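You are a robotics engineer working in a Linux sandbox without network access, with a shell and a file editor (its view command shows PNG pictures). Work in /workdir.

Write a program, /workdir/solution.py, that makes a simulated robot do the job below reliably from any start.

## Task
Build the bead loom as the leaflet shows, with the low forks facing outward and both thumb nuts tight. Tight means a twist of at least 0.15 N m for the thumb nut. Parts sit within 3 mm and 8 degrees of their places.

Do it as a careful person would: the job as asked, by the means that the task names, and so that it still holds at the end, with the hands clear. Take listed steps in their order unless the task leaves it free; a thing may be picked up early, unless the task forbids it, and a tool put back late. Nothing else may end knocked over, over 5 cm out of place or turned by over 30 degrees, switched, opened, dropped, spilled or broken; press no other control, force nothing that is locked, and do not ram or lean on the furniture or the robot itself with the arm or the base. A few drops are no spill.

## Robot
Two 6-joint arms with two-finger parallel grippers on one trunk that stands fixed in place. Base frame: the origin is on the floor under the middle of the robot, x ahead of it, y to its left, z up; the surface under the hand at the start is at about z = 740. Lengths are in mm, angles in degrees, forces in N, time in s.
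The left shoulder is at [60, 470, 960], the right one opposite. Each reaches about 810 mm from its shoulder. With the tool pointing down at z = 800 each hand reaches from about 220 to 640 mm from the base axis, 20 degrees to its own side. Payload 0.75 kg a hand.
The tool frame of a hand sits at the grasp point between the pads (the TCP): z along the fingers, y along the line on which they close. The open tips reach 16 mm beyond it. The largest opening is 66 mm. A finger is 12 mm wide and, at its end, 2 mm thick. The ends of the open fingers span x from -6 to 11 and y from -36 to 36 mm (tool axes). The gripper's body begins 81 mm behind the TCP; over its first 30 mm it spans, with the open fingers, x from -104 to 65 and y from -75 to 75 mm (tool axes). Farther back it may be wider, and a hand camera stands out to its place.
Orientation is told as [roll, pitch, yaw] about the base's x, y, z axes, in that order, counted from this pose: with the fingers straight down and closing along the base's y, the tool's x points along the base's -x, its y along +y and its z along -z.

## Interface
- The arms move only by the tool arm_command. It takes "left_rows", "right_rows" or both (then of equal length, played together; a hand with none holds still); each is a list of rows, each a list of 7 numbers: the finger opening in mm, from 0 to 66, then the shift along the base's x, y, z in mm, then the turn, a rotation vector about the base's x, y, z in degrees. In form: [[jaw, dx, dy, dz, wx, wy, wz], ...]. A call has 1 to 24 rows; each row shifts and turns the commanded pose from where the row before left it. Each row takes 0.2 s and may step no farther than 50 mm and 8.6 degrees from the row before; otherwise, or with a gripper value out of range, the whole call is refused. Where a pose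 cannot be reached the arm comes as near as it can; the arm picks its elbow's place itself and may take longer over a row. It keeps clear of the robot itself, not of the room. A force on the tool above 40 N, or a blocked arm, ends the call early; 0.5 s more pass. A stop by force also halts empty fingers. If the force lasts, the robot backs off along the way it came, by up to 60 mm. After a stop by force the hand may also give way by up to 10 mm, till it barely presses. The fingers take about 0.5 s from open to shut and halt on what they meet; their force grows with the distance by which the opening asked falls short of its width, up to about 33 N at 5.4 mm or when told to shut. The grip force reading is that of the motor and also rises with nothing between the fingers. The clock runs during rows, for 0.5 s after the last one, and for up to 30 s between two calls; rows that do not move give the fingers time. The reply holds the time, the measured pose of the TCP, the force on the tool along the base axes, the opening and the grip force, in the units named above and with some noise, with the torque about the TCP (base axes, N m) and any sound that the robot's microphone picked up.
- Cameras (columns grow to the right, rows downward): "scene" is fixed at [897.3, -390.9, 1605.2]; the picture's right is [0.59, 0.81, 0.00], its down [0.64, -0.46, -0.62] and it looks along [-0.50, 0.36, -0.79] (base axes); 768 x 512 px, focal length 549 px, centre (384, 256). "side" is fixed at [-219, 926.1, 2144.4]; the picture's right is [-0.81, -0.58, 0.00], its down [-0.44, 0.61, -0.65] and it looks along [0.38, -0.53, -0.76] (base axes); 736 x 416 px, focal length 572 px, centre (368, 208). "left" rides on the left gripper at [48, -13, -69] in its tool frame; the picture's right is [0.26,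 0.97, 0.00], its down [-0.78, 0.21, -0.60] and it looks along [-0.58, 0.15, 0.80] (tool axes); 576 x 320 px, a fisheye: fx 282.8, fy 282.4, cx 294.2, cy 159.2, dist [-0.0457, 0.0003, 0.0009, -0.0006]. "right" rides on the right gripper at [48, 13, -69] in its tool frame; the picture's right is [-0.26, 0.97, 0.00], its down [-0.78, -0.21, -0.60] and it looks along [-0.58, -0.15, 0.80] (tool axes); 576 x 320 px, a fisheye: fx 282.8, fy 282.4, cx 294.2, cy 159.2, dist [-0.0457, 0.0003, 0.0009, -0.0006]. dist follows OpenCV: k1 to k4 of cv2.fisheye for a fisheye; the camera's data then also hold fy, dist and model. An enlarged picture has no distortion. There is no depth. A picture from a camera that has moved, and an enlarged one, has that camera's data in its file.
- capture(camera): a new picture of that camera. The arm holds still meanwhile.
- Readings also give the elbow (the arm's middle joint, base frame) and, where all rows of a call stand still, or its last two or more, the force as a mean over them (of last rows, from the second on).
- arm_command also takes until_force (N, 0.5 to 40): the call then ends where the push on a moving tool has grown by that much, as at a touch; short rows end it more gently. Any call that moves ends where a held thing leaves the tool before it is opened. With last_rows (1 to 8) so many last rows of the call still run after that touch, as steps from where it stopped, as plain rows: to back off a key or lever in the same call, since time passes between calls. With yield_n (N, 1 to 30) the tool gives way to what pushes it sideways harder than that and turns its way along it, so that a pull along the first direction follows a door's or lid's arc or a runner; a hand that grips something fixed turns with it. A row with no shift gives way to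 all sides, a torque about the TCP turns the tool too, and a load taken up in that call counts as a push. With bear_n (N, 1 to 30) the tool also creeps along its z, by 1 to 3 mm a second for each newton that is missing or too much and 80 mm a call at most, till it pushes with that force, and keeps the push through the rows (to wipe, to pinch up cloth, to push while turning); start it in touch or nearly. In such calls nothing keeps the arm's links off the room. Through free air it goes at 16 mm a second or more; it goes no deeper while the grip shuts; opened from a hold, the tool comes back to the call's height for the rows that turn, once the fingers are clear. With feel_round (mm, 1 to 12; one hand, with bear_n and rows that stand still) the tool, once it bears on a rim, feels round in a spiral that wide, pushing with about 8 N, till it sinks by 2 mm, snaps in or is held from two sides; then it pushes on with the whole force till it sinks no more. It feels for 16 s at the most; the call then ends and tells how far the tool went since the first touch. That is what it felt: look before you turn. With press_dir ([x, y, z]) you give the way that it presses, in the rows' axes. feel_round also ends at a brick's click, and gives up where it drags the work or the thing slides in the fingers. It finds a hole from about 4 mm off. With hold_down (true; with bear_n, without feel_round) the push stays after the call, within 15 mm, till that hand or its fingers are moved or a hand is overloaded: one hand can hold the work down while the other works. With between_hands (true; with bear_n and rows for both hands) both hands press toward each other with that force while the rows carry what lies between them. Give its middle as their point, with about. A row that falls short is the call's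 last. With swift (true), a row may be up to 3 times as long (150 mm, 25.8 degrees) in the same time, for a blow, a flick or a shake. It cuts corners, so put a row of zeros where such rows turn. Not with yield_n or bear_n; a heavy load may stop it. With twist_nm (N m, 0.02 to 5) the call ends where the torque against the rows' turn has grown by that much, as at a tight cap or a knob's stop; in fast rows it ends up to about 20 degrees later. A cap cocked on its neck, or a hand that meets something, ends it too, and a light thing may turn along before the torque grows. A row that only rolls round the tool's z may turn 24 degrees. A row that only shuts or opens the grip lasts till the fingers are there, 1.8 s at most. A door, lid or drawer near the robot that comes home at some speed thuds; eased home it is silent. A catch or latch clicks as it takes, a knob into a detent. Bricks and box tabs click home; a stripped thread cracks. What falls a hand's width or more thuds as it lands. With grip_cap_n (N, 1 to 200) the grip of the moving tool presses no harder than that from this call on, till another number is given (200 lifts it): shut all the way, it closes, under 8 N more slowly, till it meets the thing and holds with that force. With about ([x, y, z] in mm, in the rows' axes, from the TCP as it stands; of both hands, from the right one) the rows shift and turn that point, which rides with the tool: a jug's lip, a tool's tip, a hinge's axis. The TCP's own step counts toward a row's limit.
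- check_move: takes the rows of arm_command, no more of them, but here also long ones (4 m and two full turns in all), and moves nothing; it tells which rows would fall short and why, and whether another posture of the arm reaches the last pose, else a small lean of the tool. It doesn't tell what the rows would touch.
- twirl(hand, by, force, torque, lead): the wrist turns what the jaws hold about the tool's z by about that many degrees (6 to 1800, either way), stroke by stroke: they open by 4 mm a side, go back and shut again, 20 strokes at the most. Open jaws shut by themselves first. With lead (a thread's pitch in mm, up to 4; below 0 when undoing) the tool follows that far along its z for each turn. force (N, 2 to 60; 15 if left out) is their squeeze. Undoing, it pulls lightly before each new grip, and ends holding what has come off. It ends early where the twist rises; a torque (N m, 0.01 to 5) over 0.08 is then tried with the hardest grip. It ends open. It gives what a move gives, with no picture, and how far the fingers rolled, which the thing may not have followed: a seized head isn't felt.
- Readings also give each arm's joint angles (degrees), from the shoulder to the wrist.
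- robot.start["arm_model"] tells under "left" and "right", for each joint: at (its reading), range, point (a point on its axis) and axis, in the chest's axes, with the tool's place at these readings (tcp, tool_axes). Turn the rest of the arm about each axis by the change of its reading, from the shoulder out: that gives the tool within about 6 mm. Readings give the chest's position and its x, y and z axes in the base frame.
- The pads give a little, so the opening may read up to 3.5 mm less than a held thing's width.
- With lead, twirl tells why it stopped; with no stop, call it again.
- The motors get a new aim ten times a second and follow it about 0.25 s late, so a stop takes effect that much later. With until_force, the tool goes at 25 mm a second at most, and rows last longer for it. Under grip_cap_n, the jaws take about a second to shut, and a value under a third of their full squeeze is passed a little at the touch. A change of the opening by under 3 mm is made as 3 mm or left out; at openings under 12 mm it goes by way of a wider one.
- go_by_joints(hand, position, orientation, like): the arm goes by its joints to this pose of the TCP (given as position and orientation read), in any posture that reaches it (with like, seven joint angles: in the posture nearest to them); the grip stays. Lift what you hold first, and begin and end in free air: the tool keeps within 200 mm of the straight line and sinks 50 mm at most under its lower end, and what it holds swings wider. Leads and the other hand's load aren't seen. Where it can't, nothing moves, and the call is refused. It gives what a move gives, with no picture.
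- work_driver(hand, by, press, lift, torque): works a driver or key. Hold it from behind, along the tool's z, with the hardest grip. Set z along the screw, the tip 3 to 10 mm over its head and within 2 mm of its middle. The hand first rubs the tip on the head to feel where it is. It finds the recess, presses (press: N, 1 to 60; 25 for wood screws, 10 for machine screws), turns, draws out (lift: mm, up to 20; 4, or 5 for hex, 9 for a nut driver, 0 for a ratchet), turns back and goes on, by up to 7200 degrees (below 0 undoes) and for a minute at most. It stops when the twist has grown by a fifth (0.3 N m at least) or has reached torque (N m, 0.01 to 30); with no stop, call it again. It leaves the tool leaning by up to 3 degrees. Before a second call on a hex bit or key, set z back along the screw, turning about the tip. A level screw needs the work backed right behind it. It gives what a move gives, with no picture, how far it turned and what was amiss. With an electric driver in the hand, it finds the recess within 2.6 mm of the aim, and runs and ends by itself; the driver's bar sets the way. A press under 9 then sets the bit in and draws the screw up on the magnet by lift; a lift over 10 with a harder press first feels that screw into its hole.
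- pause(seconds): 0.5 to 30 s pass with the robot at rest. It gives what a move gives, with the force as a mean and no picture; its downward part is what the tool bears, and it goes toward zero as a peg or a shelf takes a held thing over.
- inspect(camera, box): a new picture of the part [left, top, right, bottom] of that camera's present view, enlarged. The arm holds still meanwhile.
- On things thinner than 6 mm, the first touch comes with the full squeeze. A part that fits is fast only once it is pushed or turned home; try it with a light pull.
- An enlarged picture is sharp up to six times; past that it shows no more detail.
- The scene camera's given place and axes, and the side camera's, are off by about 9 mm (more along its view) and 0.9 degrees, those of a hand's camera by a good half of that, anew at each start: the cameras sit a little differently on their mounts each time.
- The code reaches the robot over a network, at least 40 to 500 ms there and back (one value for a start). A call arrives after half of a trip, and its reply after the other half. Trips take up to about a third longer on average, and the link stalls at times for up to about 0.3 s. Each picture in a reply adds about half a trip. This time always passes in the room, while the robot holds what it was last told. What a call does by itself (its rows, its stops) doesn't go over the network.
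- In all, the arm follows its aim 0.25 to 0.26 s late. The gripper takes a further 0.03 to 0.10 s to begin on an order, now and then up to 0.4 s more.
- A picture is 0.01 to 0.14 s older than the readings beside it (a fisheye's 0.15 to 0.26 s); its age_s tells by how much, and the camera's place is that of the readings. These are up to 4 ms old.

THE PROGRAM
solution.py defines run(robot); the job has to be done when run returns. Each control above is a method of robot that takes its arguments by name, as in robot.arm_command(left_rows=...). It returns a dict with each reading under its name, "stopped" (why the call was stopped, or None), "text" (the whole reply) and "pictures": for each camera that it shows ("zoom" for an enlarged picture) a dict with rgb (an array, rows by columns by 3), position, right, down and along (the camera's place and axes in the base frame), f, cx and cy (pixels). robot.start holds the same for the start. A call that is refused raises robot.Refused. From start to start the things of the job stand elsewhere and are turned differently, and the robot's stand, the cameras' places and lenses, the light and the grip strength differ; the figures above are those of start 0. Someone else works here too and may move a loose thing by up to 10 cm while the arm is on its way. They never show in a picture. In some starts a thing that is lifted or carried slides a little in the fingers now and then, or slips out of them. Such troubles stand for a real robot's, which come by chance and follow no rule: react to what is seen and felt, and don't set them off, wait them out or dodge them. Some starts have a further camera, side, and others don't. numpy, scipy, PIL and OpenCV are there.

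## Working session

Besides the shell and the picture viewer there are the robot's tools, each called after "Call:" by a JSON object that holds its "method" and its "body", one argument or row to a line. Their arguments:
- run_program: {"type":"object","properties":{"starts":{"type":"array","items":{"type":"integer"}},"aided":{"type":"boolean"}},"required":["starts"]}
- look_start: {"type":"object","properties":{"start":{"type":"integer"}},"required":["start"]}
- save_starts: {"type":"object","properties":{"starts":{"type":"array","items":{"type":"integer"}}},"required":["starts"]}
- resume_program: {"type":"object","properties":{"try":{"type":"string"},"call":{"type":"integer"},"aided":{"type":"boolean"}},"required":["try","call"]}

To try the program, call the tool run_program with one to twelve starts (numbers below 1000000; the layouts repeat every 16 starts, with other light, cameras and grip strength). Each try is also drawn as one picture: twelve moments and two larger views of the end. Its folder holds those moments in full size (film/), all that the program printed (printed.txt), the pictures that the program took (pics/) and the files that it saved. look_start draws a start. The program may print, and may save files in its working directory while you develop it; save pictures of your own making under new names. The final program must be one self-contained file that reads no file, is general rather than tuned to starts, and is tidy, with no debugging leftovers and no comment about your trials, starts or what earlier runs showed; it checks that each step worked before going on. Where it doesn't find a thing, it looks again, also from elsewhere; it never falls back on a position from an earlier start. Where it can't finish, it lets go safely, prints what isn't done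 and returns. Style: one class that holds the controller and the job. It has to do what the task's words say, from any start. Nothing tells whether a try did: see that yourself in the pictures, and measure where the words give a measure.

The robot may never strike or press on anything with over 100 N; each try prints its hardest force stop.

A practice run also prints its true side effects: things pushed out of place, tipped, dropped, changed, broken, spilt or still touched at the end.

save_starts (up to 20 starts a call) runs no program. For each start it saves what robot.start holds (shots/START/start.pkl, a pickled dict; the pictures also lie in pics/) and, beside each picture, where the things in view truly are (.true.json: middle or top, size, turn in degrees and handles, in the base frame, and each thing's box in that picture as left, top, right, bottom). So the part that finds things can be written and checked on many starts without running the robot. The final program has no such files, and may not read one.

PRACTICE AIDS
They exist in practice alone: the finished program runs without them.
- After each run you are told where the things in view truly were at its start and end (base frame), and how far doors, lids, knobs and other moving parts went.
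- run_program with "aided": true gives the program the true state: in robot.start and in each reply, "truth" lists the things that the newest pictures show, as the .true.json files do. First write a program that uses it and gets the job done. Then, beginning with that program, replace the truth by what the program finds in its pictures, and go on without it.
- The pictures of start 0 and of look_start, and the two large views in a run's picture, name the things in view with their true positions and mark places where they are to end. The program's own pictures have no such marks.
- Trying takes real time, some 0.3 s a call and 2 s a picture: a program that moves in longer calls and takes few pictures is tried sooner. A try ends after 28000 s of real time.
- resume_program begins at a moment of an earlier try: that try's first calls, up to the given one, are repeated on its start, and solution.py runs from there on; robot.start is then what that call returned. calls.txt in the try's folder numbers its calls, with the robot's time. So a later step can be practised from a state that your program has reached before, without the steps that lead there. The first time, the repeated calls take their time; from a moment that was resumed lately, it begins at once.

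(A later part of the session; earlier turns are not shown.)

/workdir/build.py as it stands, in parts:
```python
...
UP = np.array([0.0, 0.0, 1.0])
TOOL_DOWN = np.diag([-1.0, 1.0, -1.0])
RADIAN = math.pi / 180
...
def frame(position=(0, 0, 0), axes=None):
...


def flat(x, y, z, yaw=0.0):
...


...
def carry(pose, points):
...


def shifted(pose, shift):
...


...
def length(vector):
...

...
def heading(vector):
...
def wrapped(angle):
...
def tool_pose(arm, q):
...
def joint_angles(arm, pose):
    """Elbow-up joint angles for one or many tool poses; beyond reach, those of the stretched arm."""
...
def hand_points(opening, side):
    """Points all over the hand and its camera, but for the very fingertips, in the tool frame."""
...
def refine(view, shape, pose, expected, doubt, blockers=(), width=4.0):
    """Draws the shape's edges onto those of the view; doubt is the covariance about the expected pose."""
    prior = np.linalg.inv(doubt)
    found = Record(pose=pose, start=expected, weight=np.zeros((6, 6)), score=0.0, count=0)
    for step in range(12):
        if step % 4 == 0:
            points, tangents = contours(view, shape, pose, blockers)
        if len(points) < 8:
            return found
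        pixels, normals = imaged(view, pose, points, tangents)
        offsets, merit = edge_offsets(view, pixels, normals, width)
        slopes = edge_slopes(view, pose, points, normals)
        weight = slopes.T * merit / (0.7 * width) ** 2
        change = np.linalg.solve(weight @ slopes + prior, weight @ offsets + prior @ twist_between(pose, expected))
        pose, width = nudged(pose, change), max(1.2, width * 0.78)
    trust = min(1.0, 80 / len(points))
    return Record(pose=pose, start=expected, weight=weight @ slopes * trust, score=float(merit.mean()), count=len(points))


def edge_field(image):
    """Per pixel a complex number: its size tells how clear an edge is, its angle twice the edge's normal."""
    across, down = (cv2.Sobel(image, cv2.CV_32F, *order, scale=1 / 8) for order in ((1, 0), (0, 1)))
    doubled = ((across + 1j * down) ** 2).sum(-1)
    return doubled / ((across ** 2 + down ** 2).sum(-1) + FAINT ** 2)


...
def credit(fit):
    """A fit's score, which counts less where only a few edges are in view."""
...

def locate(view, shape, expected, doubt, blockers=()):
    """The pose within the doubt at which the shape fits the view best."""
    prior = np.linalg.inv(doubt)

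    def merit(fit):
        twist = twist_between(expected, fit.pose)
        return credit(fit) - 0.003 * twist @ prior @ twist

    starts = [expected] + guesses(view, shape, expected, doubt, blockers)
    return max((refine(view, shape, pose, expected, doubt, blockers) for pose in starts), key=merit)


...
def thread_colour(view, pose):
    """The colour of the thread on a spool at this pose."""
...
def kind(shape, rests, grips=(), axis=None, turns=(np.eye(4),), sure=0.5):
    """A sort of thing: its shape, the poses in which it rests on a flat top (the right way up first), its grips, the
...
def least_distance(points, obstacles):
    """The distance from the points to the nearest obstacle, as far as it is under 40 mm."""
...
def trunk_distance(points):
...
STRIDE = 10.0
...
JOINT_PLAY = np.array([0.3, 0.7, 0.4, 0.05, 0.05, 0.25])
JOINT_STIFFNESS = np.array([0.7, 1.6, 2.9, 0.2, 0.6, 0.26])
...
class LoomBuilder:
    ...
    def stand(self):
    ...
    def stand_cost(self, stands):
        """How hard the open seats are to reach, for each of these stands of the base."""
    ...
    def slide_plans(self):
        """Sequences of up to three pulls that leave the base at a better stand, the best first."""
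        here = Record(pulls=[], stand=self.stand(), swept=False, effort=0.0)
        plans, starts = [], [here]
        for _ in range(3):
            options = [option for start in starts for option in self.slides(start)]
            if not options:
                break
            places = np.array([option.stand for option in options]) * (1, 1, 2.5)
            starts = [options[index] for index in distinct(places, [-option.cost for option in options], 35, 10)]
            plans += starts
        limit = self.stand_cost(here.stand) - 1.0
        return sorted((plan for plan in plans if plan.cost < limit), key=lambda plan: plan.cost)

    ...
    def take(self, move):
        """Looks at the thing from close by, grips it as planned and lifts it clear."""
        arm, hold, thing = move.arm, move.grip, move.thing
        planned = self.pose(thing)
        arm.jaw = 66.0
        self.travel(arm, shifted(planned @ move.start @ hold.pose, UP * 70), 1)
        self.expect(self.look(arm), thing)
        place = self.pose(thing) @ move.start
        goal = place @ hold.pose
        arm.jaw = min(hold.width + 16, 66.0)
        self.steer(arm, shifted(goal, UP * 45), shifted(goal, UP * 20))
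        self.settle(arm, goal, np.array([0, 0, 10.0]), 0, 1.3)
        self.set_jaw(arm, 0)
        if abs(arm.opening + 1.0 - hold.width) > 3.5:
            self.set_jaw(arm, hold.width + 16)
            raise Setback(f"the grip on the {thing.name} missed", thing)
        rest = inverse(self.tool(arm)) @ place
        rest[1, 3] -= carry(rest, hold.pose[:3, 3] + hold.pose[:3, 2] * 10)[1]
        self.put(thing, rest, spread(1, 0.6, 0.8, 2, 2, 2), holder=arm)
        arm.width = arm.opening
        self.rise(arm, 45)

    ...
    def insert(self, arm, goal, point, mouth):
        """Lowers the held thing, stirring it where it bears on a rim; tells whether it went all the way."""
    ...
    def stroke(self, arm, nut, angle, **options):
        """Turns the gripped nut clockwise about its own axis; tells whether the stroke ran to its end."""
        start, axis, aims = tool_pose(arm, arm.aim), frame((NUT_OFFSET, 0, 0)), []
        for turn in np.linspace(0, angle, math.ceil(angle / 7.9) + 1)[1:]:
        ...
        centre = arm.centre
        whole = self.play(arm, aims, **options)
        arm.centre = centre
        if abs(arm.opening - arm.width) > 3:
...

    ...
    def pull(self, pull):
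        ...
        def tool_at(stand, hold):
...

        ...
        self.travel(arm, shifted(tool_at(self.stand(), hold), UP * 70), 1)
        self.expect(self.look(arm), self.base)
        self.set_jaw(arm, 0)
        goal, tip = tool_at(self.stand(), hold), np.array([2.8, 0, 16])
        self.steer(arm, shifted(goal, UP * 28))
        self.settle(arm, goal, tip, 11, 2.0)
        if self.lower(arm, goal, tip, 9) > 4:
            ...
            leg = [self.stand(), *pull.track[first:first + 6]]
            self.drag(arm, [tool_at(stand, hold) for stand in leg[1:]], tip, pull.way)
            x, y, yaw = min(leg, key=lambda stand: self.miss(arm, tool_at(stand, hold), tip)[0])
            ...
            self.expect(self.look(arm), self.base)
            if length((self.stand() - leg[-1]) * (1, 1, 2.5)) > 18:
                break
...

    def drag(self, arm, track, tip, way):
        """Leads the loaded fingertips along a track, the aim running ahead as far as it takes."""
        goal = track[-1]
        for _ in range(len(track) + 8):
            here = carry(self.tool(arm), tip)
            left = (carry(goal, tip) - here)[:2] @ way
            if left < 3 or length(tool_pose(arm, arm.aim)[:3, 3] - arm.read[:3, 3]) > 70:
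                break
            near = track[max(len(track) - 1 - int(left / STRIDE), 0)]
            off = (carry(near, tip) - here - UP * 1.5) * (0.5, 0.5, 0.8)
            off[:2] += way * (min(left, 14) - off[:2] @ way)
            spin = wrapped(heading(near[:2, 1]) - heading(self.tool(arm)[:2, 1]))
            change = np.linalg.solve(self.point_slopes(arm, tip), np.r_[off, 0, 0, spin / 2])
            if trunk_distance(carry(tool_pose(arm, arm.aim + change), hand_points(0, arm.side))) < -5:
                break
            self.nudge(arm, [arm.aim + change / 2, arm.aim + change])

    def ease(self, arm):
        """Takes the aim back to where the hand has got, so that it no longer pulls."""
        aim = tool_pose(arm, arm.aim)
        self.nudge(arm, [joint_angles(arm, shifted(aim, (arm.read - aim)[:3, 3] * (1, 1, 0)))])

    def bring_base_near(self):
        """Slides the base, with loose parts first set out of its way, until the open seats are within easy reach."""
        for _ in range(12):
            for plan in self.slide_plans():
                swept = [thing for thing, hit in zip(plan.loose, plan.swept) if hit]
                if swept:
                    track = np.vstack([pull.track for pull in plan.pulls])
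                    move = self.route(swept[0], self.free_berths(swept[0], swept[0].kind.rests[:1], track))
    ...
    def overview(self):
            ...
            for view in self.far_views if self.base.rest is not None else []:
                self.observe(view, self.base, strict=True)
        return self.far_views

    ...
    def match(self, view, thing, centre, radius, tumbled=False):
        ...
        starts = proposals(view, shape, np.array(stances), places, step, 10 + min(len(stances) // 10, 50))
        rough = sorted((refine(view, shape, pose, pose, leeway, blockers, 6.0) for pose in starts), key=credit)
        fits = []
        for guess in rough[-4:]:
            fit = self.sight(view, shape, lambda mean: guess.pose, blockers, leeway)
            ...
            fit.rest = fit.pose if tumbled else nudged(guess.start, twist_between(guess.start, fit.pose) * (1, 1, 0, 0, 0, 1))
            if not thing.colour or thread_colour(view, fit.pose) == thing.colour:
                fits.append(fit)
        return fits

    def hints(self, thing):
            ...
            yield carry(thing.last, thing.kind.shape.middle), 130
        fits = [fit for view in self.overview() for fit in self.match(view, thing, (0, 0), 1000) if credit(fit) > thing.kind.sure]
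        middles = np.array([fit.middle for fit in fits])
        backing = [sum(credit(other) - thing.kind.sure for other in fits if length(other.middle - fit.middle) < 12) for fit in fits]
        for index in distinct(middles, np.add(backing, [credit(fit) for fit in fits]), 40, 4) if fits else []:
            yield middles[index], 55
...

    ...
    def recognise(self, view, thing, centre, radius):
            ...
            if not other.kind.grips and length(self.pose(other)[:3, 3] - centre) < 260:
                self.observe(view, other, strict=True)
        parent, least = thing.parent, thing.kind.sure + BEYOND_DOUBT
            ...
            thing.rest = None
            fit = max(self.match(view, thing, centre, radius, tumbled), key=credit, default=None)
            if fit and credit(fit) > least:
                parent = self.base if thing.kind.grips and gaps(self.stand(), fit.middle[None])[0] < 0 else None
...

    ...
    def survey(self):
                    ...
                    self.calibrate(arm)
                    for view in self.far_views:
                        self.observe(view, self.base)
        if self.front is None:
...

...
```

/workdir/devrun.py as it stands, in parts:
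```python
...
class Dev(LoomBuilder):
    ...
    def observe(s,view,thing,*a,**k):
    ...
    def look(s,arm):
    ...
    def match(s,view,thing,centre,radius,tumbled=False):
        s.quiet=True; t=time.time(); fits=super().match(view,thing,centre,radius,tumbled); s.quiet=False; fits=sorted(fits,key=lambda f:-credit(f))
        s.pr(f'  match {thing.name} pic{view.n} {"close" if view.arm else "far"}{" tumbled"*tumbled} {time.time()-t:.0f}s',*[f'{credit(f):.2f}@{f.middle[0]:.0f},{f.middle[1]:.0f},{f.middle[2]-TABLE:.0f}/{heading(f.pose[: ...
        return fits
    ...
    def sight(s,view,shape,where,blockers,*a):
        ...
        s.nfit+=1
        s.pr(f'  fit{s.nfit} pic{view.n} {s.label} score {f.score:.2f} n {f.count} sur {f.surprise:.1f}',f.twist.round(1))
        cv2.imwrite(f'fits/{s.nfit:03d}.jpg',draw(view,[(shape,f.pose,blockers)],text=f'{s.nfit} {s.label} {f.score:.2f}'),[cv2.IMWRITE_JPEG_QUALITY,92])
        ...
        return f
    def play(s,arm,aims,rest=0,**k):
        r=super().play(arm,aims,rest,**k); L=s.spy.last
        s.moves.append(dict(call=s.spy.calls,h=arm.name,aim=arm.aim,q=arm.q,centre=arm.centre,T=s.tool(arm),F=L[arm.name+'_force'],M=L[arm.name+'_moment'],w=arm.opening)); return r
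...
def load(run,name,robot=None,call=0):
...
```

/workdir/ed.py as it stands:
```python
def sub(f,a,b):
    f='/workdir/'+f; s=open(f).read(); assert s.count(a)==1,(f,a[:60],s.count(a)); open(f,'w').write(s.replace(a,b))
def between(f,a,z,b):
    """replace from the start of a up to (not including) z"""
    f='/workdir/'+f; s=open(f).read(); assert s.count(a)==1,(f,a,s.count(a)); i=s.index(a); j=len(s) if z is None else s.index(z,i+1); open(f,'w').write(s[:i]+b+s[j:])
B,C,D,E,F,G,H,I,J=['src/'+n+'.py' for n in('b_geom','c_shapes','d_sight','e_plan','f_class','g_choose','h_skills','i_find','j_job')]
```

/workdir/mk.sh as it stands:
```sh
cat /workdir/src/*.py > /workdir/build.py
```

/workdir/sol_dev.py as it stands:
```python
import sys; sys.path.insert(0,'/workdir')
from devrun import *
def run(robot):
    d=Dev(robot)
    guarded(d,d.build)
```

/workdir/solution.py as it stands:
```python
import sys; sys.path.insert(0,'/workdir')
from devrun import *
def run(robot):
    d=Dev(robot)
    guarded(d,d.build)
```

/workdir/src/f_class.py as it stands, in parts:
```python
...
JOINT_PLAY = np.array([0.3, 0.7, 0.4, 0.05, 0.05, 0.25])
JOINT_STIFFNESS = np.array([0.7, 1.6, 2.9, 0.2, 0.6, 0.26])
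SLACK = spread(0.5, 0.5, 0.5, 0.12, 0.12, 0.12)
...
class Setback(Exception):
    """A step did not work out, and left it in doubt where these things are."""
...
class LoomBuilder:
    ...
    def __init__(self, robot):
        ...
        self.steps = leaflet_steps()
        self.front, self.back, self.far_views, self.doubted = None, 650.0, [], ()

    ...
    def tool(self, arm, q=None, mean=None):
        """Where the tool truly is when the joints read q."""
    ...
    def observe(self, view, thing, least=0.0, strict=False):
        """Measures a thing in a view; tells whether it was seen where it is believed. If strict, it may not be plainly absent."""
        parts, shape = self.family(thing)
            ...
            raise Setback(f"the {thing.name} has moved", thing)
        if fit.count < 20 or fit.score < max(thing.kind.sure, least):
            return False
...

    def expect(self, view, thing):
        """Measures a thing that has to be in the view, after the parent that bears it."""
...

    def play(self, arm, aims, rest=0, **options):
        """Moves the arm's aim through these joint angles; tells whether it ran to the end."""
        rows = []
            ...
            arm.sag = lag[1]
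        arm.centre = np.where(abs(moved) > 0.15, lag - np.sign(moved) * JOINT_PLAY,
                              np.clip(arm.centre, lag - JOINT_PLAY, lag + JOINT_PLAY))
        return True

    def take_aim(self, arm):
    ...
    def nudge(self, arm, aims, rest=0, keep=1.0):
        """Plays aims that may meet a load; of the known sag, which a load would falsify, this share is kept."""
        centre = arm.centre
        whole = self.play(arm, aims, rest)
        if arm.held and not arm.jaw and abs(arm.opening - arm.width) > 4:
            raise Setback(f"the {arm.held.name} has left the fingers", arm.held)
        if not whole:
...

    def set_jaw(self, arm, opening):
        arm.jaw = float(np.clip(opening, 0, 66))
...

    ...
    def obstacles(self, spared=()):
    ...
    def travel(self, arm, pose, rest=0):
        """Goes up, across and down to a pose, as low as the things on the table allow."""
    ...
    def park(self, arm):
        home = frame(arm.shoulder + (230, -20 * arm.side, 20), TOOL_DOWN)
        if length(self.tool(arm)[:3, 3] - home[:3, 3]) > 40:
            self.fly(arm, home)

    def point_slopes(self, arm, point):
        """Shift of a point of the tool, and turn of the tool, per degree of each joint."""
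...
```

View /workdir/runs/041_start22/film.png

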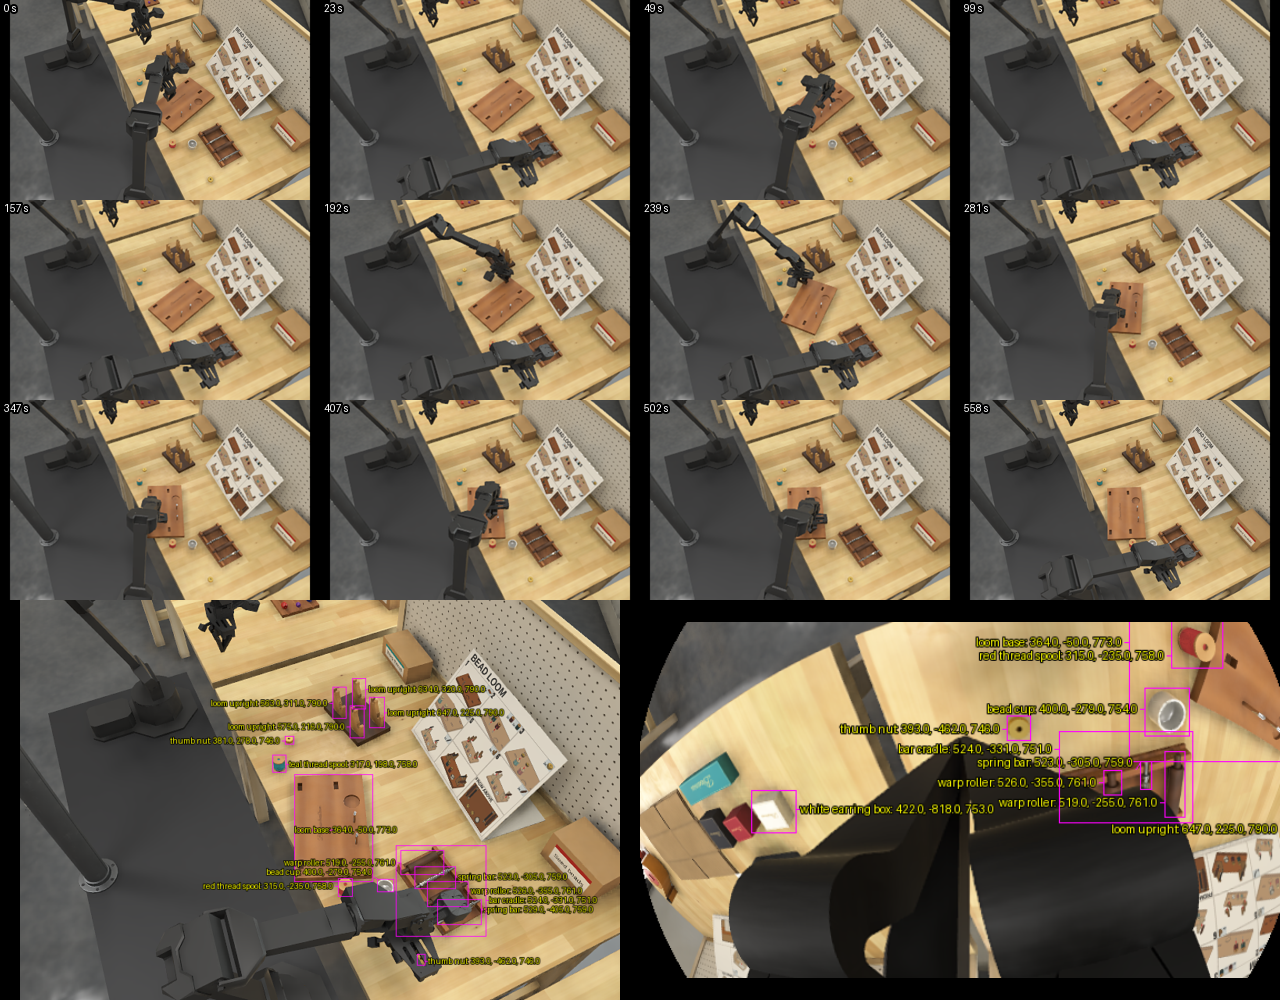

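```bash
cd /workdir; cat > /tmp/e.py <<'EOF'
import sys; sys.path.insert(0,'/workdir')
from ed import *
# --- proof of a fit
sub(D,"weight=np.zeros((6, 6)), score=0.0, count=0)","weight=np.zeros((6, 6)), score=0.0, weakest=0.0, count=0, size=shape.radius)")
between(D,"    trust = min(1.0, 80 / len(points))","def edge_field",'''    weakest = np.linalg.eigvals(np.linalg.solve(normals.T @ normals + np.eye(2) * 1e-3, normals.T * merit @ normals)).real.min()
    return Record(pose=pose, start=expected, weight=weight @ slopes * min(1.0, 80 / len(points)), score=float(merit.mean()),
                  weakest=weakest, count=len(points), size=shape.radius)


''')
sub(D,'''def locate(view''','''def proof(fit):
    """How surely a fit shows the thing: many edges have to match, and in every direction, unlike those of a plain ridge."""
    return min(fit.score, fit.weakest + 0.1) * min(fit.count / (40 if fit.size < 100 else 100), 1)


def locate(view''')
sub(F,"if fit.count < 20 or fit.score < max(thing.kind.sure, least):","if fit.count < 20 or fit.score < thing.kind.sure or proof(fit) < least:")
sub(F,'''"""Measures a thing in a view; tells whether it was seen where it is believed. If strict, it may not be plainly absent."""''',
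 '''"""Measures a thing in a view; tells whether it was seen where it is believed, with at least this proof.

        If strict, a thing that is in plain view but not there is a setback."""''')
sub(I,"self.observe(view, self.base, strict=True)","self.observe(view, self.base, self.base.kind.sure, strict=True)")
sub(I,"""                    for view in self.far_views:
                        self.observe(view, self.base)""","""                    for view in self.far_views:
                        self.observe(view, self.base, self.base.kind.sure)""")
sub(I,"self.observe(view, other, strict=True)","self.observe(view, other, other.kind.sure, strict=True)")
sub(I,"for pose in starts), key=credit)","for pose in starts), key=proof)")
sub(I,"""        fits = []
        for guess""","""        fits, parts = [], [(pose, sort) for pose, sort in self.obstacles() if sort.grips]
        for guess""")
sub(I,"""            if not thing.colour or thread_colour(view, fit.pose) == thing.colour:
""","""            if least_distance(fit.middle[None], parts) > 0 and thing.colour in (None, thread_colour(view, fit.pose)):
""")
sub(I,"if credit(fit) > thing.kind.sure]","if proof(fit) > thing.kind.sure]")
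sub(I,"sum(credit(other) - thing","sum(proof(other) - thing")
sub(I,"[credit(fit) for fit in fits]","[proof(fit) for fit in fits]")
sub(I,"key=credit, default=None)\n            if fit and credit(fit) > least:","key=proof, default=None)\n            if fit and proof(fit) > least:")
# --- play keeps the sag itself
sub(F,'''    def play(self, arm, aims, rest=0, **options):
        """Moves the arm's aim through these joint angles; tells whether it ran to the end."""''','''    def play(self, arm, aims, rest=0, keep=1.0, **options):
        """Moves the arm's aim through these joint angles; tells whether it ran to the end.

        Of what is known about the joints' sag, which a load would falsify, the given share is kept."""''')
sub(F,'''        arm.centre = np.where(abs(moved) > 0.15, lag - np.sign(moved) * JOINT_PLAY,
                              np.clip(arm.centre, lag - JOINT_PLAY, lag + JOINT_PLAY))
''','''        centre = np.where(abs(moved) > 0.15, lag - np.sign(moved) * JOINT_PLAY,
                          np.clip(arm.centre, lag - JOINT_PLAY, lag + JOINT_PLAY))
        arm.centre = centre + keep * (arm.centre - centre)
''')
between(F,'''        """Plays aims that may meet a load''',"    def set_jaw",'''        """Plays aims that have to run to their end, with whatever is held still in the fingers."""
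        whole = self.play(arm, aims, rest, keep)
        if arm.held and not arm.jaw and abs(arm.opening - arm.width) > 4:
            raise Setback(f"the {arm.held.name} has left the fingers", arm.held)
        if not whole:
            raise Setback("the arm was stopped")

''')
sub(H,"""        centre = arm.centre
        whole = self.play(arm, aims, **options)
        arm.centre = centre
""","""        whole = self.play(arm, aims, **options)
""")
sub(F,"JOINT_STIFFNESS = np.array([0.7, 1.6, 2.9, 0.2, 0.6, 0.26])","JOINT_STIFFNESS = np.array([1.3, 3.5, 4.0, 1.3, 2.5, 0.15])")
# --- park
sub(F,"        home = frame(arm.shoulder + (230, -20 * arm.side, 20), TOOL_DOWN)\n",'''        """Swings an arm outward, where it hides nothing from the fixed cameras."""
        home = flat(*arm.shoulder, -55 * arm.side) @ frame((210, 0, 15), TOOL_DOWN)
''')
# --- drag
between(H,"    def drag(self","    def ease",'''    def drag(self, arm, track, tip, way):
        """Leads the loaded fingertips along a track, the aim running ahead as far as it takes.

        They may hardly press down, which would pin the base to the table. Tells whether they got to the end."""
        goal, before = track[-1], np.inf
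        for _ in range(len(track) + 14):
            here, pulling = carry(self.tool(arm), tip), length(arm.force[:2])
            left = (carry(goal, tip) - here)[:2] @ way
            if left < 3 or pulling > 30 or length(tool_pose(arm, arm.aim)[:3, 3] - arm.read[:3, 3]) > 42:
                return left < 3
            near, slopes = track[max(len(track) - 1 - int(left / STRIDE), 0)], self.point_slopes(arm, tip)
            give = slopes[:3].T / 1000 / RADIAN / JOINT_STIFFNESS[:, None]
            off = carry(near, tip) - here
            if before - left < 3 and pulling > 10:
                change = give @ np.r_[way * 4, 0]
            else:
                spin = wrapped(heading(near[:2, 1]) - heading(self.tool(arm)[:2, 1]))
                ahead = min(left, 12 if before < np.inf else 8)
                change = np.linalg.solve(slopes, np.r_[off[:2] / 2 + way * (ahead - off[:2] @ way / 2), 0, 0, 0, spin / 2])
            excess = arm.force[2] - 4 - 2 * max(-off[2] - 4, 0)
            change += give[:, 2] * excess if excess > 0 else np.linalg.solve(slopes, np.eye(6)[2] * np.clip(off[2] - 1, -1.5, 2))
            if trunk_distance(carry(tool_pose(arm, arm.aim + change), hand_points(0, arm.side))) < -5:
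                return False
            if not self.play(arm, [arm.aim + change / 2, arm.aim + change]):
                return False
            before = left
        return False

''')
sub(H,"            self.drag(arm, [tool_at","            arrived = self.drag(arm, [tool_at")
sub(H,"            if length((self.stand() - leg[-1]) * (1, 1, 2.5)) > 18:","            if not arrived or length((self.stand() - leg[-1]) * (1, 1, 2.5)) > 18:")
sub(H,"""        arm.jaw = 66.0
        self.travel(arm, shifted(tool_at(self.stand(), hold), UP * 70), 1)
""","""        arm.jaw, self.vain_pulls = 66.0, self.vain_pulls + 1
        self.travel(arm, shifted(tool_at(self.stand(), hold), UP * 70), 1)
""")
sub(H,"""        self.expect(self.look(arm), self.base)
        return True
""","""        self.expect(self.look(arm), self.base)
        gaps_left = [length((stand - stands[-1]) * (1, 1, 2.5)) for stand in (stands[0], self.stand())]
        self.vain_pulls -= gaps_left[1] < max(gaps_left[0] - 25, gaps_left[0] / 2)
        return True
""")
sub(G,"limit = self.stand_cost(here.stand) - 1.0","limit = self.stand_cost(here.stand) - 1.0 - self.vain_pulls ** 2")
sub(F,"self.front, self.back, self.far_views, self.doubted = None, 650.0, [], ()","self.front, self.back, self.far_views, self.doubted, self.vain_pulls = None, 650.0, [], (), 0")
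EOF
python3 /tmp/e.py; sed -i 's/key=lambda f:-credit(f)/key=lambda f:-proof(f)/; s/{credit(f):.2f}@/{proof(f):.2f}@/; s/score {f.score:.2f} n {f.count}/score {f.score:.2f} proof {proof(f):.2f} n {f.count}/; s/def play(s,arm,aims,rest=0,\*\*k):/def play(s,arm,aims,*a,**k):/; s/r=super().play(arm,aims,rest,\*\*k)/r=super().play(arm,aims,*a,**k)/' devrun.py; sh mk.sh; cp sol_dev.py solution.py; python3 -c "import solution"; python3 - <<'EOF'
from dev import *
from devrun import *
d,_=load(41,'ck_61')
for a in d.arms:
    for P in ((500,100*-a.side,765),(330,-157*a.side,765)):
        pose=frame(P,TOOL_DOWN); a.q=joint_angles(a,pose); sl=d.point_slopes(a,np.array([2.8,0,16])); give=sl[:3].T/1000/RADIAN/JOINT_STIFFNESS[:,None]
        print(a.name,P,(sl[:3]@give).round(2).tolist())
    home = flat(*a.shoulder, -55 * a.side) @ frame((210, 0, 15), TOOL_DOWN); print(home[:3,3],joint_angles(a,home),a.limits)
EOF
```

```text
left (500, 100, 765) [[2.64, 1.98, 0.75], [1.98, 3.3, -0.64], [0.75, -0.64, 1.98]]
left (330, 157, 765) [[2.07, 0.59, 0.53], [0.59, 1.87, -0.62], [0.53, -0.62, 1.02]]
[180.65 642.02 974.9 ] [-55.   -26.18 131.79   0.    74.39   0.  ] [[-175. -104.    2. -175. -105. -175.]
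 [ 175.   70.  178.  175.  126.  175.]]
right (500, -100, 765) [[2.64, -1.98, 0.75], [-1.98, 3.29, 0.64], [0.75, 0.64, 1.99]]
right (330, -157, 765) [[2.07, -0.59, 0.53], [-0.59, 1.87, 0.62], [0.53, 0.62, 1.02]]
[ 180.65 -642.02  974.9 ] [-55.   -26.18 131.8    0.    74.39   0.  ] [[-175. -104.    2. -175. -105. -175.]
 [ 175.   70.  178.  175.  126.  175.]]
```

Call:
{"method": "run_program", "body": {
  "starts": [20,22,24,25,26,27]
}}

```text
start 20: the program ran to its end; ended at 1699 s after 1140 calls; force stops 0; side effects: none; picture: runs/042_start20/film.png
truly, at the start (base frame, mm): loom base middle [479.0, 24.0, 773.0], turned -92.0 degrees; loom upright middle [636.0, 372.0, 790.0], turned -72.0 degrees; loom upright middle [567.0, 350.0, 790.0], turned -72.0 degrees; loom upright middle [666.0, 281.0, 790.0], turned -72.0 degrees; loom upright middle [597.0, 259.0, 790.0], turned -72.0 degrees; warp roller middle [589.0, -222.0, 761.0], turned -62.0 degrees; spring bar middle [612.0, -266.0, 759.0], turned -62.0 degrees; warp roller middle [635.0, -310.0, 761.0], turned -62.0 degrees; spring bar middle [658.0, -355.0, 759.0], turned -62.0 degrees; teal thread spool middle [624.0, 138.0, 758.0], turned -174.0 degrees; red thread spool middle [464.0, -243.0, 758.0], turned 161.0 degrees; bead cup middle [452.0, -487.0, 754.0], turned -180.0 degrees; thumb nut middle [426.0, 374.0, 746.0], turned -79.0 degrees; thumb nut middle [403.0, -189.0, 746.0], turned 91.0 degrees; parts block middle [615.0, 319.0, 749.0], turned -72.0 degrees
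truly, at the end (base frame, mm): loom base middle [472.0, 31.0, 773.0], turned -94.0 degrees; loom upright middle [461.0, 158.0, 792.0], turned 86.0 degrees; loom upright middle [561.0, 151.0, 792.0], turned 86.0 degrees; loom upright middle [443.0, -93.0, 792.0], turned -94.0 degrees; loom upright middle [542.0, -100.0, 792.0], turned -94.0 degrees; warp roller middle [493.0, -109.0, 791.0], turned -94.0 degrees; spring bar middle [612.0, -266.0, 759.0], turned -62.0 degrees; warp roller middle [504.0, 7.0, 771.0], turned -64.0 degrees; spring bar middle [658.0, -355.0, 759.0], turned -62.0 degrees; teal thread spool middle [415.0, 103.0, 778.0], turned 119.0 degrees; red thread spool middle [409.0, 38.0, 778.0], turned 116.0 degrees; bead cup middle [407.0, -30.0, 767.0], turned -171.0 degrees; thumb nut middle [410.0, 38.0, 802.0], turned -11.0 degrees; thumb nut middle [415.0, 104.0, 802.0], turned -132.0 degrees; white earring box middle [472.0, -818.0, 753.0], turned -94.0 degrees; teal bracelet box middle [385.0, -930.0, 753.0], turned -88.0 degrees
Setback: the hand did not come to rest at its goal.
Setback: the hand did not come to rest at its goal.
Setback: the hand did not come to rest at its goal.
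Setback: the hand did not come to rest at its goal.
Setback: the hand did not come to rest at its goal.
Setback: the hand did not come to rest at its goal.
Setback: the hand did not come to rest at its goal.
Setback: the hand did not come to rest at its goal.
Setback: the hand did not come to rest at its goal.
Setback: the hand did not come to rest at its goal.
Setback: the hand did not come to rest at its goal.
Setback: the hand did not come to rest at its goal.
Setback: the hand did not come to rest at its goal.
Setback: the hand did not come to rest at its goal.
Not done: roller not in its place; bar not in its place; bar not in its place

start 22: the program ran to its end; ended at 1384 s after 968 calls; force stops 0; side effects: none; picture: runs/042_start22/film.png
truly, at the start (base frame, mm): loom base middle [469.0, -35.0, 773.0], turned 18.0 degrees; loom upright middle [634.0, 320.0, 790.0], turned -83.0 degrees; loom upright middle [563.0, 311.0, 790.0], turned -83.0 degrees; loom upright middle [647.0, 225.0, 790.0], turned -83.0 degrees; loom upright middle [575.0, 216.0, 790.0], turned -83.0 degrees; warp roller middle [519.0, -255.0, 761.0], turned -86.0 degrees; spring bar middle [523.0, -305.0, 759.0], turned -86.0 degrees; warp roller middle [526.0, -355.0, 761.0], turned -86.0 degrees; spring bar middle [529.0, -405.0, 759.0], turned -86.0 degrees; teal thread spool middle [317.0, 198.0, 758.0], turned -17.0 degrees; red thread spool middle [315.0, -235.0, 758.0], turned -3.0 degrees; bead cup middle [400.0, -279.0, 754.0], turned 169.0 degrees; thumb nut middle [381.0, 278.0, 746.0], turned 122.0 degrees; thumb nut middle [393.0, -462.0, 746.0], turned 55.0 degrees; bar cradle middle [524.0, -331.0, 751.0], turned -86.0 degrees; parts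 block middle [604.0, 272.0, 749.0], turned -83.0 degrees
truly, at the end (base frame, mm): loom base middle [400.0, -41.0, 773.0], turned 47.0 degrees; loom upright middle [256.0, -79.0, 792.0], turned -133.0 degrees; loom upright middle [501.0, 38.0, 792.0], turned 47.0 degrees; loom upright middle [329.0, -147.0, 792.0], turned -133.0 degrees; loom upright middle [427.0, 106.0, 792.0], turned 47.0 degrees; warp roller middle [283.0, -122.0, 791.0], turned 47.0 degrees; spring bar middle [304.0, -101.0, 827.0], turned 47.0 degrees; warp roller middle [472.0, 82.0, 791.0], turned 47.0 degrees; spring bar middle [452.0, 60.0, 827.0], turned 47.0 degrees; teal thread spool middle [400.0, -133.0, 778.0], turned -46.0 degrees; red thread spool middle [445.0, -85.0, 778.0], turned -14.0 degrees; bead cup middle [489.0, -33.0, 767.0], turned -102.0 degrees; thumb nut middle [400.0, -133.0, 802.0], turned -114.0 degrees; thumb nut middle [445.0, -85.0, 802.0], turned -160.0 degrees; white earring box middle [422.0, -818.0, 753.0], turned -94.0 degrees; teal bracelet box middle [335.0, -930.0, 753.0], turned -88.0 degrees
The loom is built.

start 24: the program ran to its end; ended at 1811 s after 1166 calls; force stops 0; side effects: none; picture: runs/042_start24/film.png
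truly, at the start (base frame, mm): loom base middle [559.0, 45.0, 773.0], turned 96.0 degrees; loom upright middle [575.0, 408.0, 790.0], turned -94.0 degrees; loom upright middle [504.0, 413.0, 790.0], turned -94.0 degrees; loom upright middle [568.0, 312.0, 790.0], turned -94.0 degrees; loom upright middle [497.0, 317.0, 790.0], turned -94.0 degrees; warp roller middle [555.0, -183.0, 761.0], turned -86.0 degrees; spring bar middle [559.0, -233.0, 759.0], turned -86.0 degrees; warp roller middle [562.0, -283.0, 761.0], turned -86.0 degrees; spring bar middle [566.0, -333.0, 759.0], turned -86.0 degrees; teal thread spool middle [679.0, 341.0, 758.0], turned 28.0 degrees; red thread spool middle [456.0, -377.0, 758.0], turned 4.0 degrees; bead cup middle [383.0, -206.0, 754.0], turned 135.0 degrees; thumb nut middle [401.0, 121.0, 746.0], turned 99.0 degrees; thumb nut middle [383.0, -45.0, 746.0], turned 46.0 degrees; parts block middle [536.0, 367.0, 749.0], turned -94.0 degrees; bar cradle middle [561.0, -259.0, 751.0], turned -86.0 degrees
truly, at the end (base frame, mm): loom base middle [391.0, 107.0, 773.0], turned 95.0 degrees; loom upright middle [422.0, -16.0, 792.0], turned -85.0 degrees; loom upright middle [400.0, 234.0, 792.0], turned 95.0 degrees; loom upright middle [301.0, 226.0, 792.0], turned 94.0 degrees; loom upright middle [322.0, -25.0, 792.0], turned -85.0 degrees; warp roller middle [350.0, 243.0, 791.0], turned -85.0 degrees; spring bar middle [353.0, 214.0, 827.0], turned 95.0 degrees; warp roller middle [373.0, -33.0, 791.0], turned -85.0 degrees; spring bar middle [372.0, -4.0, 827.0], turned -85.0 degrees; teal thread spool middle [459.0, 44.0, 778.0], turned 5.0 degrees; red thread spool middle [453.0, 110.0, 778.0], turned 115.0 degrees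; bead cup middle [446.0, 178.0, 767.0], turned -159.0 degrees; thumb nut middle [459.0, 45.0, 802.0], turned -151.0 degrees; thumb nut middle [453.0, 110.0, 802.0], turned -142.0 degrees; teal bracelet box middle [385.0, -880.0, 753.0], turned -88.0 degrees; white earring box middle [472.0, -768.0, 753.0], turned -94.0 degrees
Setback: the grip on the thumb nut missed.
Setback: the hand did not come to rest at its goal.
The loom is built.

start 25: the program ran to its end; ended at 1284 s after 885 calls; force stops 0; side effects: none; picture: runs/042_start25/film.png
truly, at the start (base frame, mm): loom base middle [401.0, -8.0, 773.0], turned -92.0 degrees; loom upright middle [492.0, 377.0, 790.0], turned -91.0 degrees; loom upright middle [420.0, 378.0, 790.0], turned -91.0 degrees; loom upright middle [491.0, 281.0, 790.0], turned -91.0 degrees; loom upright middle [419.0, 282.0, 790.0], turned -91.0 degrees; warp roller middle [489.0, -250.0, 761.0], turned -108.0 degrees; spring bar middle [473.0, -298.0, 759.0], turned -108.0 degrees; warp roller middle [458.0, -345.0, 761.0], turned -108.0 degrees; spring bar middle [442.0, -393.0, 759.0], turned -108.0 degrees; teal thread spool middle [301.0, 212.0, 758.0], turned 159.0 degrees; red thread spool middle [556.0, -170.0, 758.0], turned -88.0 degrees; bead cup middle [274.0, -282.0, 754.0], turned -170.0 degrees; thumb nut middle [293.0, 324.0, 746.0], turned 46.0 degrees; thumb nut middle [267.0, -464.0, 746.0], turned -118.0 degrees; parts block middle [456.0, 334.0, 749.0], turned -91.0 degrees
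truly, at the end (base frame, mm): loom base middle [355.0, -23.0, 773.0], turned -85.0 degrees; loom upright middle [345.0, -150.0, 792.0], turned -85.0 degrees; loom upright middle [425.0, 109.0, 792.0], turned 95.0 degrees; loom upright middle [325.0, 101.0, 792.0], turned 95.0 degrees; loom upright middle [445.0, -142.0, 792.0], turned -85.0 degrees; warp roller middle [374.0, 119.0, 791.0], turned -85.0 degrees; spring bar middle [378.0, 89.0, 827.0], turned -85.0 degrees; warp roller middle [396.0, -159.0, 791.0], turned -85.0 degrees; spring bar middle [395.0, -128.0, 827.0], turned -85.0 degrees; teal thread spool middle [287.0, 40.0, 778.0], turned 127.0 degrees; red thread spool middle [294.0, -26.0, 778.0], turned -55.0 degrees; bead cup middle [300.0, -94.0, 767.0], turned -150.0 degrees; thumb nut middle [288.0, 40.0, 802.0], turned 109.0 degrees; thumb nut middle [293.0, -26.0, 802.0], turned 44.0 degrees; white earring box middle [322.0, -818.0, 753.0], turned -94.0 degrees; red ring box middle [325.0, -900.0, 758.0], turned -85.0 degrees
The loom is built.

start 26: the program ran to its end; ended at 1615 s after 1023 calls; force stops 0; side effects: none; picture: runs/042_start26/film.png
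truly, at the start (base frame, mm): loom base middle [472.0, 45.0, 773.0], turned 79.0 degrees; loom upright middle [602.0, 378.0, 790.0], turned -107.0 degrees; loom upright middle [533.0, 399.0, 790.0], turned -107.0 degrees; loom upright middle [574.0, 286.0, 790.0], turned -107.0 degrees; loom upright middle [505.0, 307.0, 790.0], turned -107.0 degrees; warp roller middle [513.0, -188.0, 761.0], turned -109.0 degrees; spring bar middle [496.0, -236.0, 759.0], turned -109.0 degrees; warp roller middle [480.0, -283.0, 761.0], turned -109.0 degrees; spring bar middle [464.0, -331.0, 759.0], turned -109.0 degrees; teal thread spool middle [428.0, 432.0, 758.0], turned 148.0 degrees; red thread spool middle [652.0, -130.0, 758.0], turned -63.0 degrees; bead cup middle [316.0, -305.0, 754.0], turned -94.0 degrees; thumb nut middle [397.0, 342.0, 746.0], turned 60.0 degrees; thumb nut middle [303.0, -15.0, 746.0], turned 117.0 degrees; parts block middle [555.0, 346.0, 749.0], turned -107.0 degrees; bar cradle middle [488.0, -260.0, 751.0], turned -109.0 degrees
truly, at the end (base frame, mm): loom base middle [379.0, 140.0, 773.0], turned 99.0 degrees; loom upright middle [319.0, 3.0, 792.0], turned -82.0 degrees; loom upright middle [380.0, 267.0, 792.0], turned 99.0 degrees; loom upright middle [282.0, 252.0, 792.0], turned 98.0 degrees; loom upright middle [418.0, 18.0, 792.0], turned -81.0 degrees; warp roller middle [358.0, -100.0, 751.0], turned -30.0 degrees; spring bar middle [497.0, -236.0, 759.0], turned -109.0 degrees; warp roller middle [371.0, -2.0, 791.0], turned -81.0 degrees; spring bar middle [464.0, -330.0, 759.0], turned -109.0 degrees; teal thread spool middle [452.0, 82.0, 778.0], turned 100.0 degrees; red thread spool middle [441.0, 147.0, 778.0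], turned -33.0 degrees; bead cup middle [429.0, 214.0, 767.0], turned 50.0 degrees; thumb nut middle [441.0, 147.0, 802.0], turned 165.0 degrees; thumb nut middle [451.0, 82.0, 802.0], turned -103.0 degrees; white earring box middle [422.0, -768.0, 753.0], turned -94.0 degrees; teal bracelet box middle [335.0, -880.0, 753.0], turned -88.0 degrees
Setback: the hand did not come to rest at its goal.
Setback: the hand did not come to rest at its goal.
Setback: the hand did not come to rest at its goal.
Setback: the hand did not come to rest at its goal.
Setback: the hand did not come to rest at its goal.
Setback: the hand did not come to rest at its goal.
Setback: the hand did not come to rest at its goal.
Setback: the hand did not come to rest at its goal.
Setback: the hand did not come to rest at its goal.
Setback: the hand did not come to rest at its goal.
Setback: the hand did not come to rest at its goal.
Setback: the hand did not come to rest at its goal.
Setback: the hand did not come to rest at its goal.
Setback: the hand did not come to rest at its goal.
Not done: roller not in its place; bar not in its place; bar not in its place

start 27: the program ran to its end; ended at 1497 s after 932 calls; force stops 0; side effects: none; picture: runs/042_start27/film.png
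truly, at the start (base frame, mm): loom base middle [462.0, -21.0, 773.0], turned -17.0 degrees; loom upright middle [592.0, 314.0, 790.0], turned -106.0 degrees; loom upright middle [523.0, 334.0, 790.0], turned -106.0 degrees; loom upright middle [565.0, 222.0, 790.0], turned -106.0 degrees; loom upright middle [496.0, 242.0, 790.0], turned -106.0 degrees; warp roller middle [588.0, -230.0, 761.0], turned -112.0 degrees; spring bar middle [569.0, -277.0, 759.0], turned -112.0 degrees; warp roller middle [550.0, -323.0, 761.0], turned -112.0 degrees; spring bar middle [531.0, -369.0, 759.0], turned -112.0 degrees; teal thread spool middle [369.0, 188.0, 758.0], turned -11.0 degrees; red thread spool middle [382.0, -419.0, 758.0], turned 14.0 degrees; bead cup middle [310.0, -329.0, 754.0], turned 4.0 degrees; thumb nut middle [325.0, 336.0, 746.0], turned -79.0 degrees; thumb nut middle [408.0, -318.0, 746.0], turned -79.0 degrees; parts block middle [545.0, 282.0, 749.0], turned -106.0 degrees; bar cradle middle [559.0, -300.0, 751.0], turned -112.0 degrees
truly, at the end (base frame, mm): loom base middle [416.0, -54.0, 773.0], turned -10.0 degrees; loom upright middle [289.0, -53.0, 792.0], turned 170.0 degrees; loom upright middle [554.0, 4.0, 792.0], turned -10.0 degrees; loom upright middle [305.0, 46.0, 792.0], turned 170.0 degrees; loom upright middle [537.0, -94.0, 792.0], turned -10.0 degrees; warp roller middle [285.0, -1.0, 791.0], turned -10.0 degrees; spring bar middle [314.0, -6.0, 827.0], turned -10.0 degrees; warp roller middle [559.0, -48.0, 791.0], turned -9.0 degrees; spring bar middle [529.0, -41.0, 827.0], turned -9.0 degrees; teal thread spool middle [339.0, -105.0, 778.0], turned 142.0 degrees; red thread spool middle [404.0, -116.0, 778.0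], turned 47.0 degrees; bead cup middle [472.0, -124.0, 767.0], turned 11.0 degrees; thumb nut middle [339.0, -104.0, 802.0], turned 116.0 degrees; thumb nut middle [404.0, -115.0, 802.0], turned 61.0 degrees; white earring box middle [422.0, -818.0, 753.0], turned -94.0 degrees; teal bracelet box middle [335.0, -930.0, 753.0], turned -88.0 degrees
Setback: the grip on the thumb nut missed.
Setback: the grip on the thumb nut missed.
The loom is built.
```

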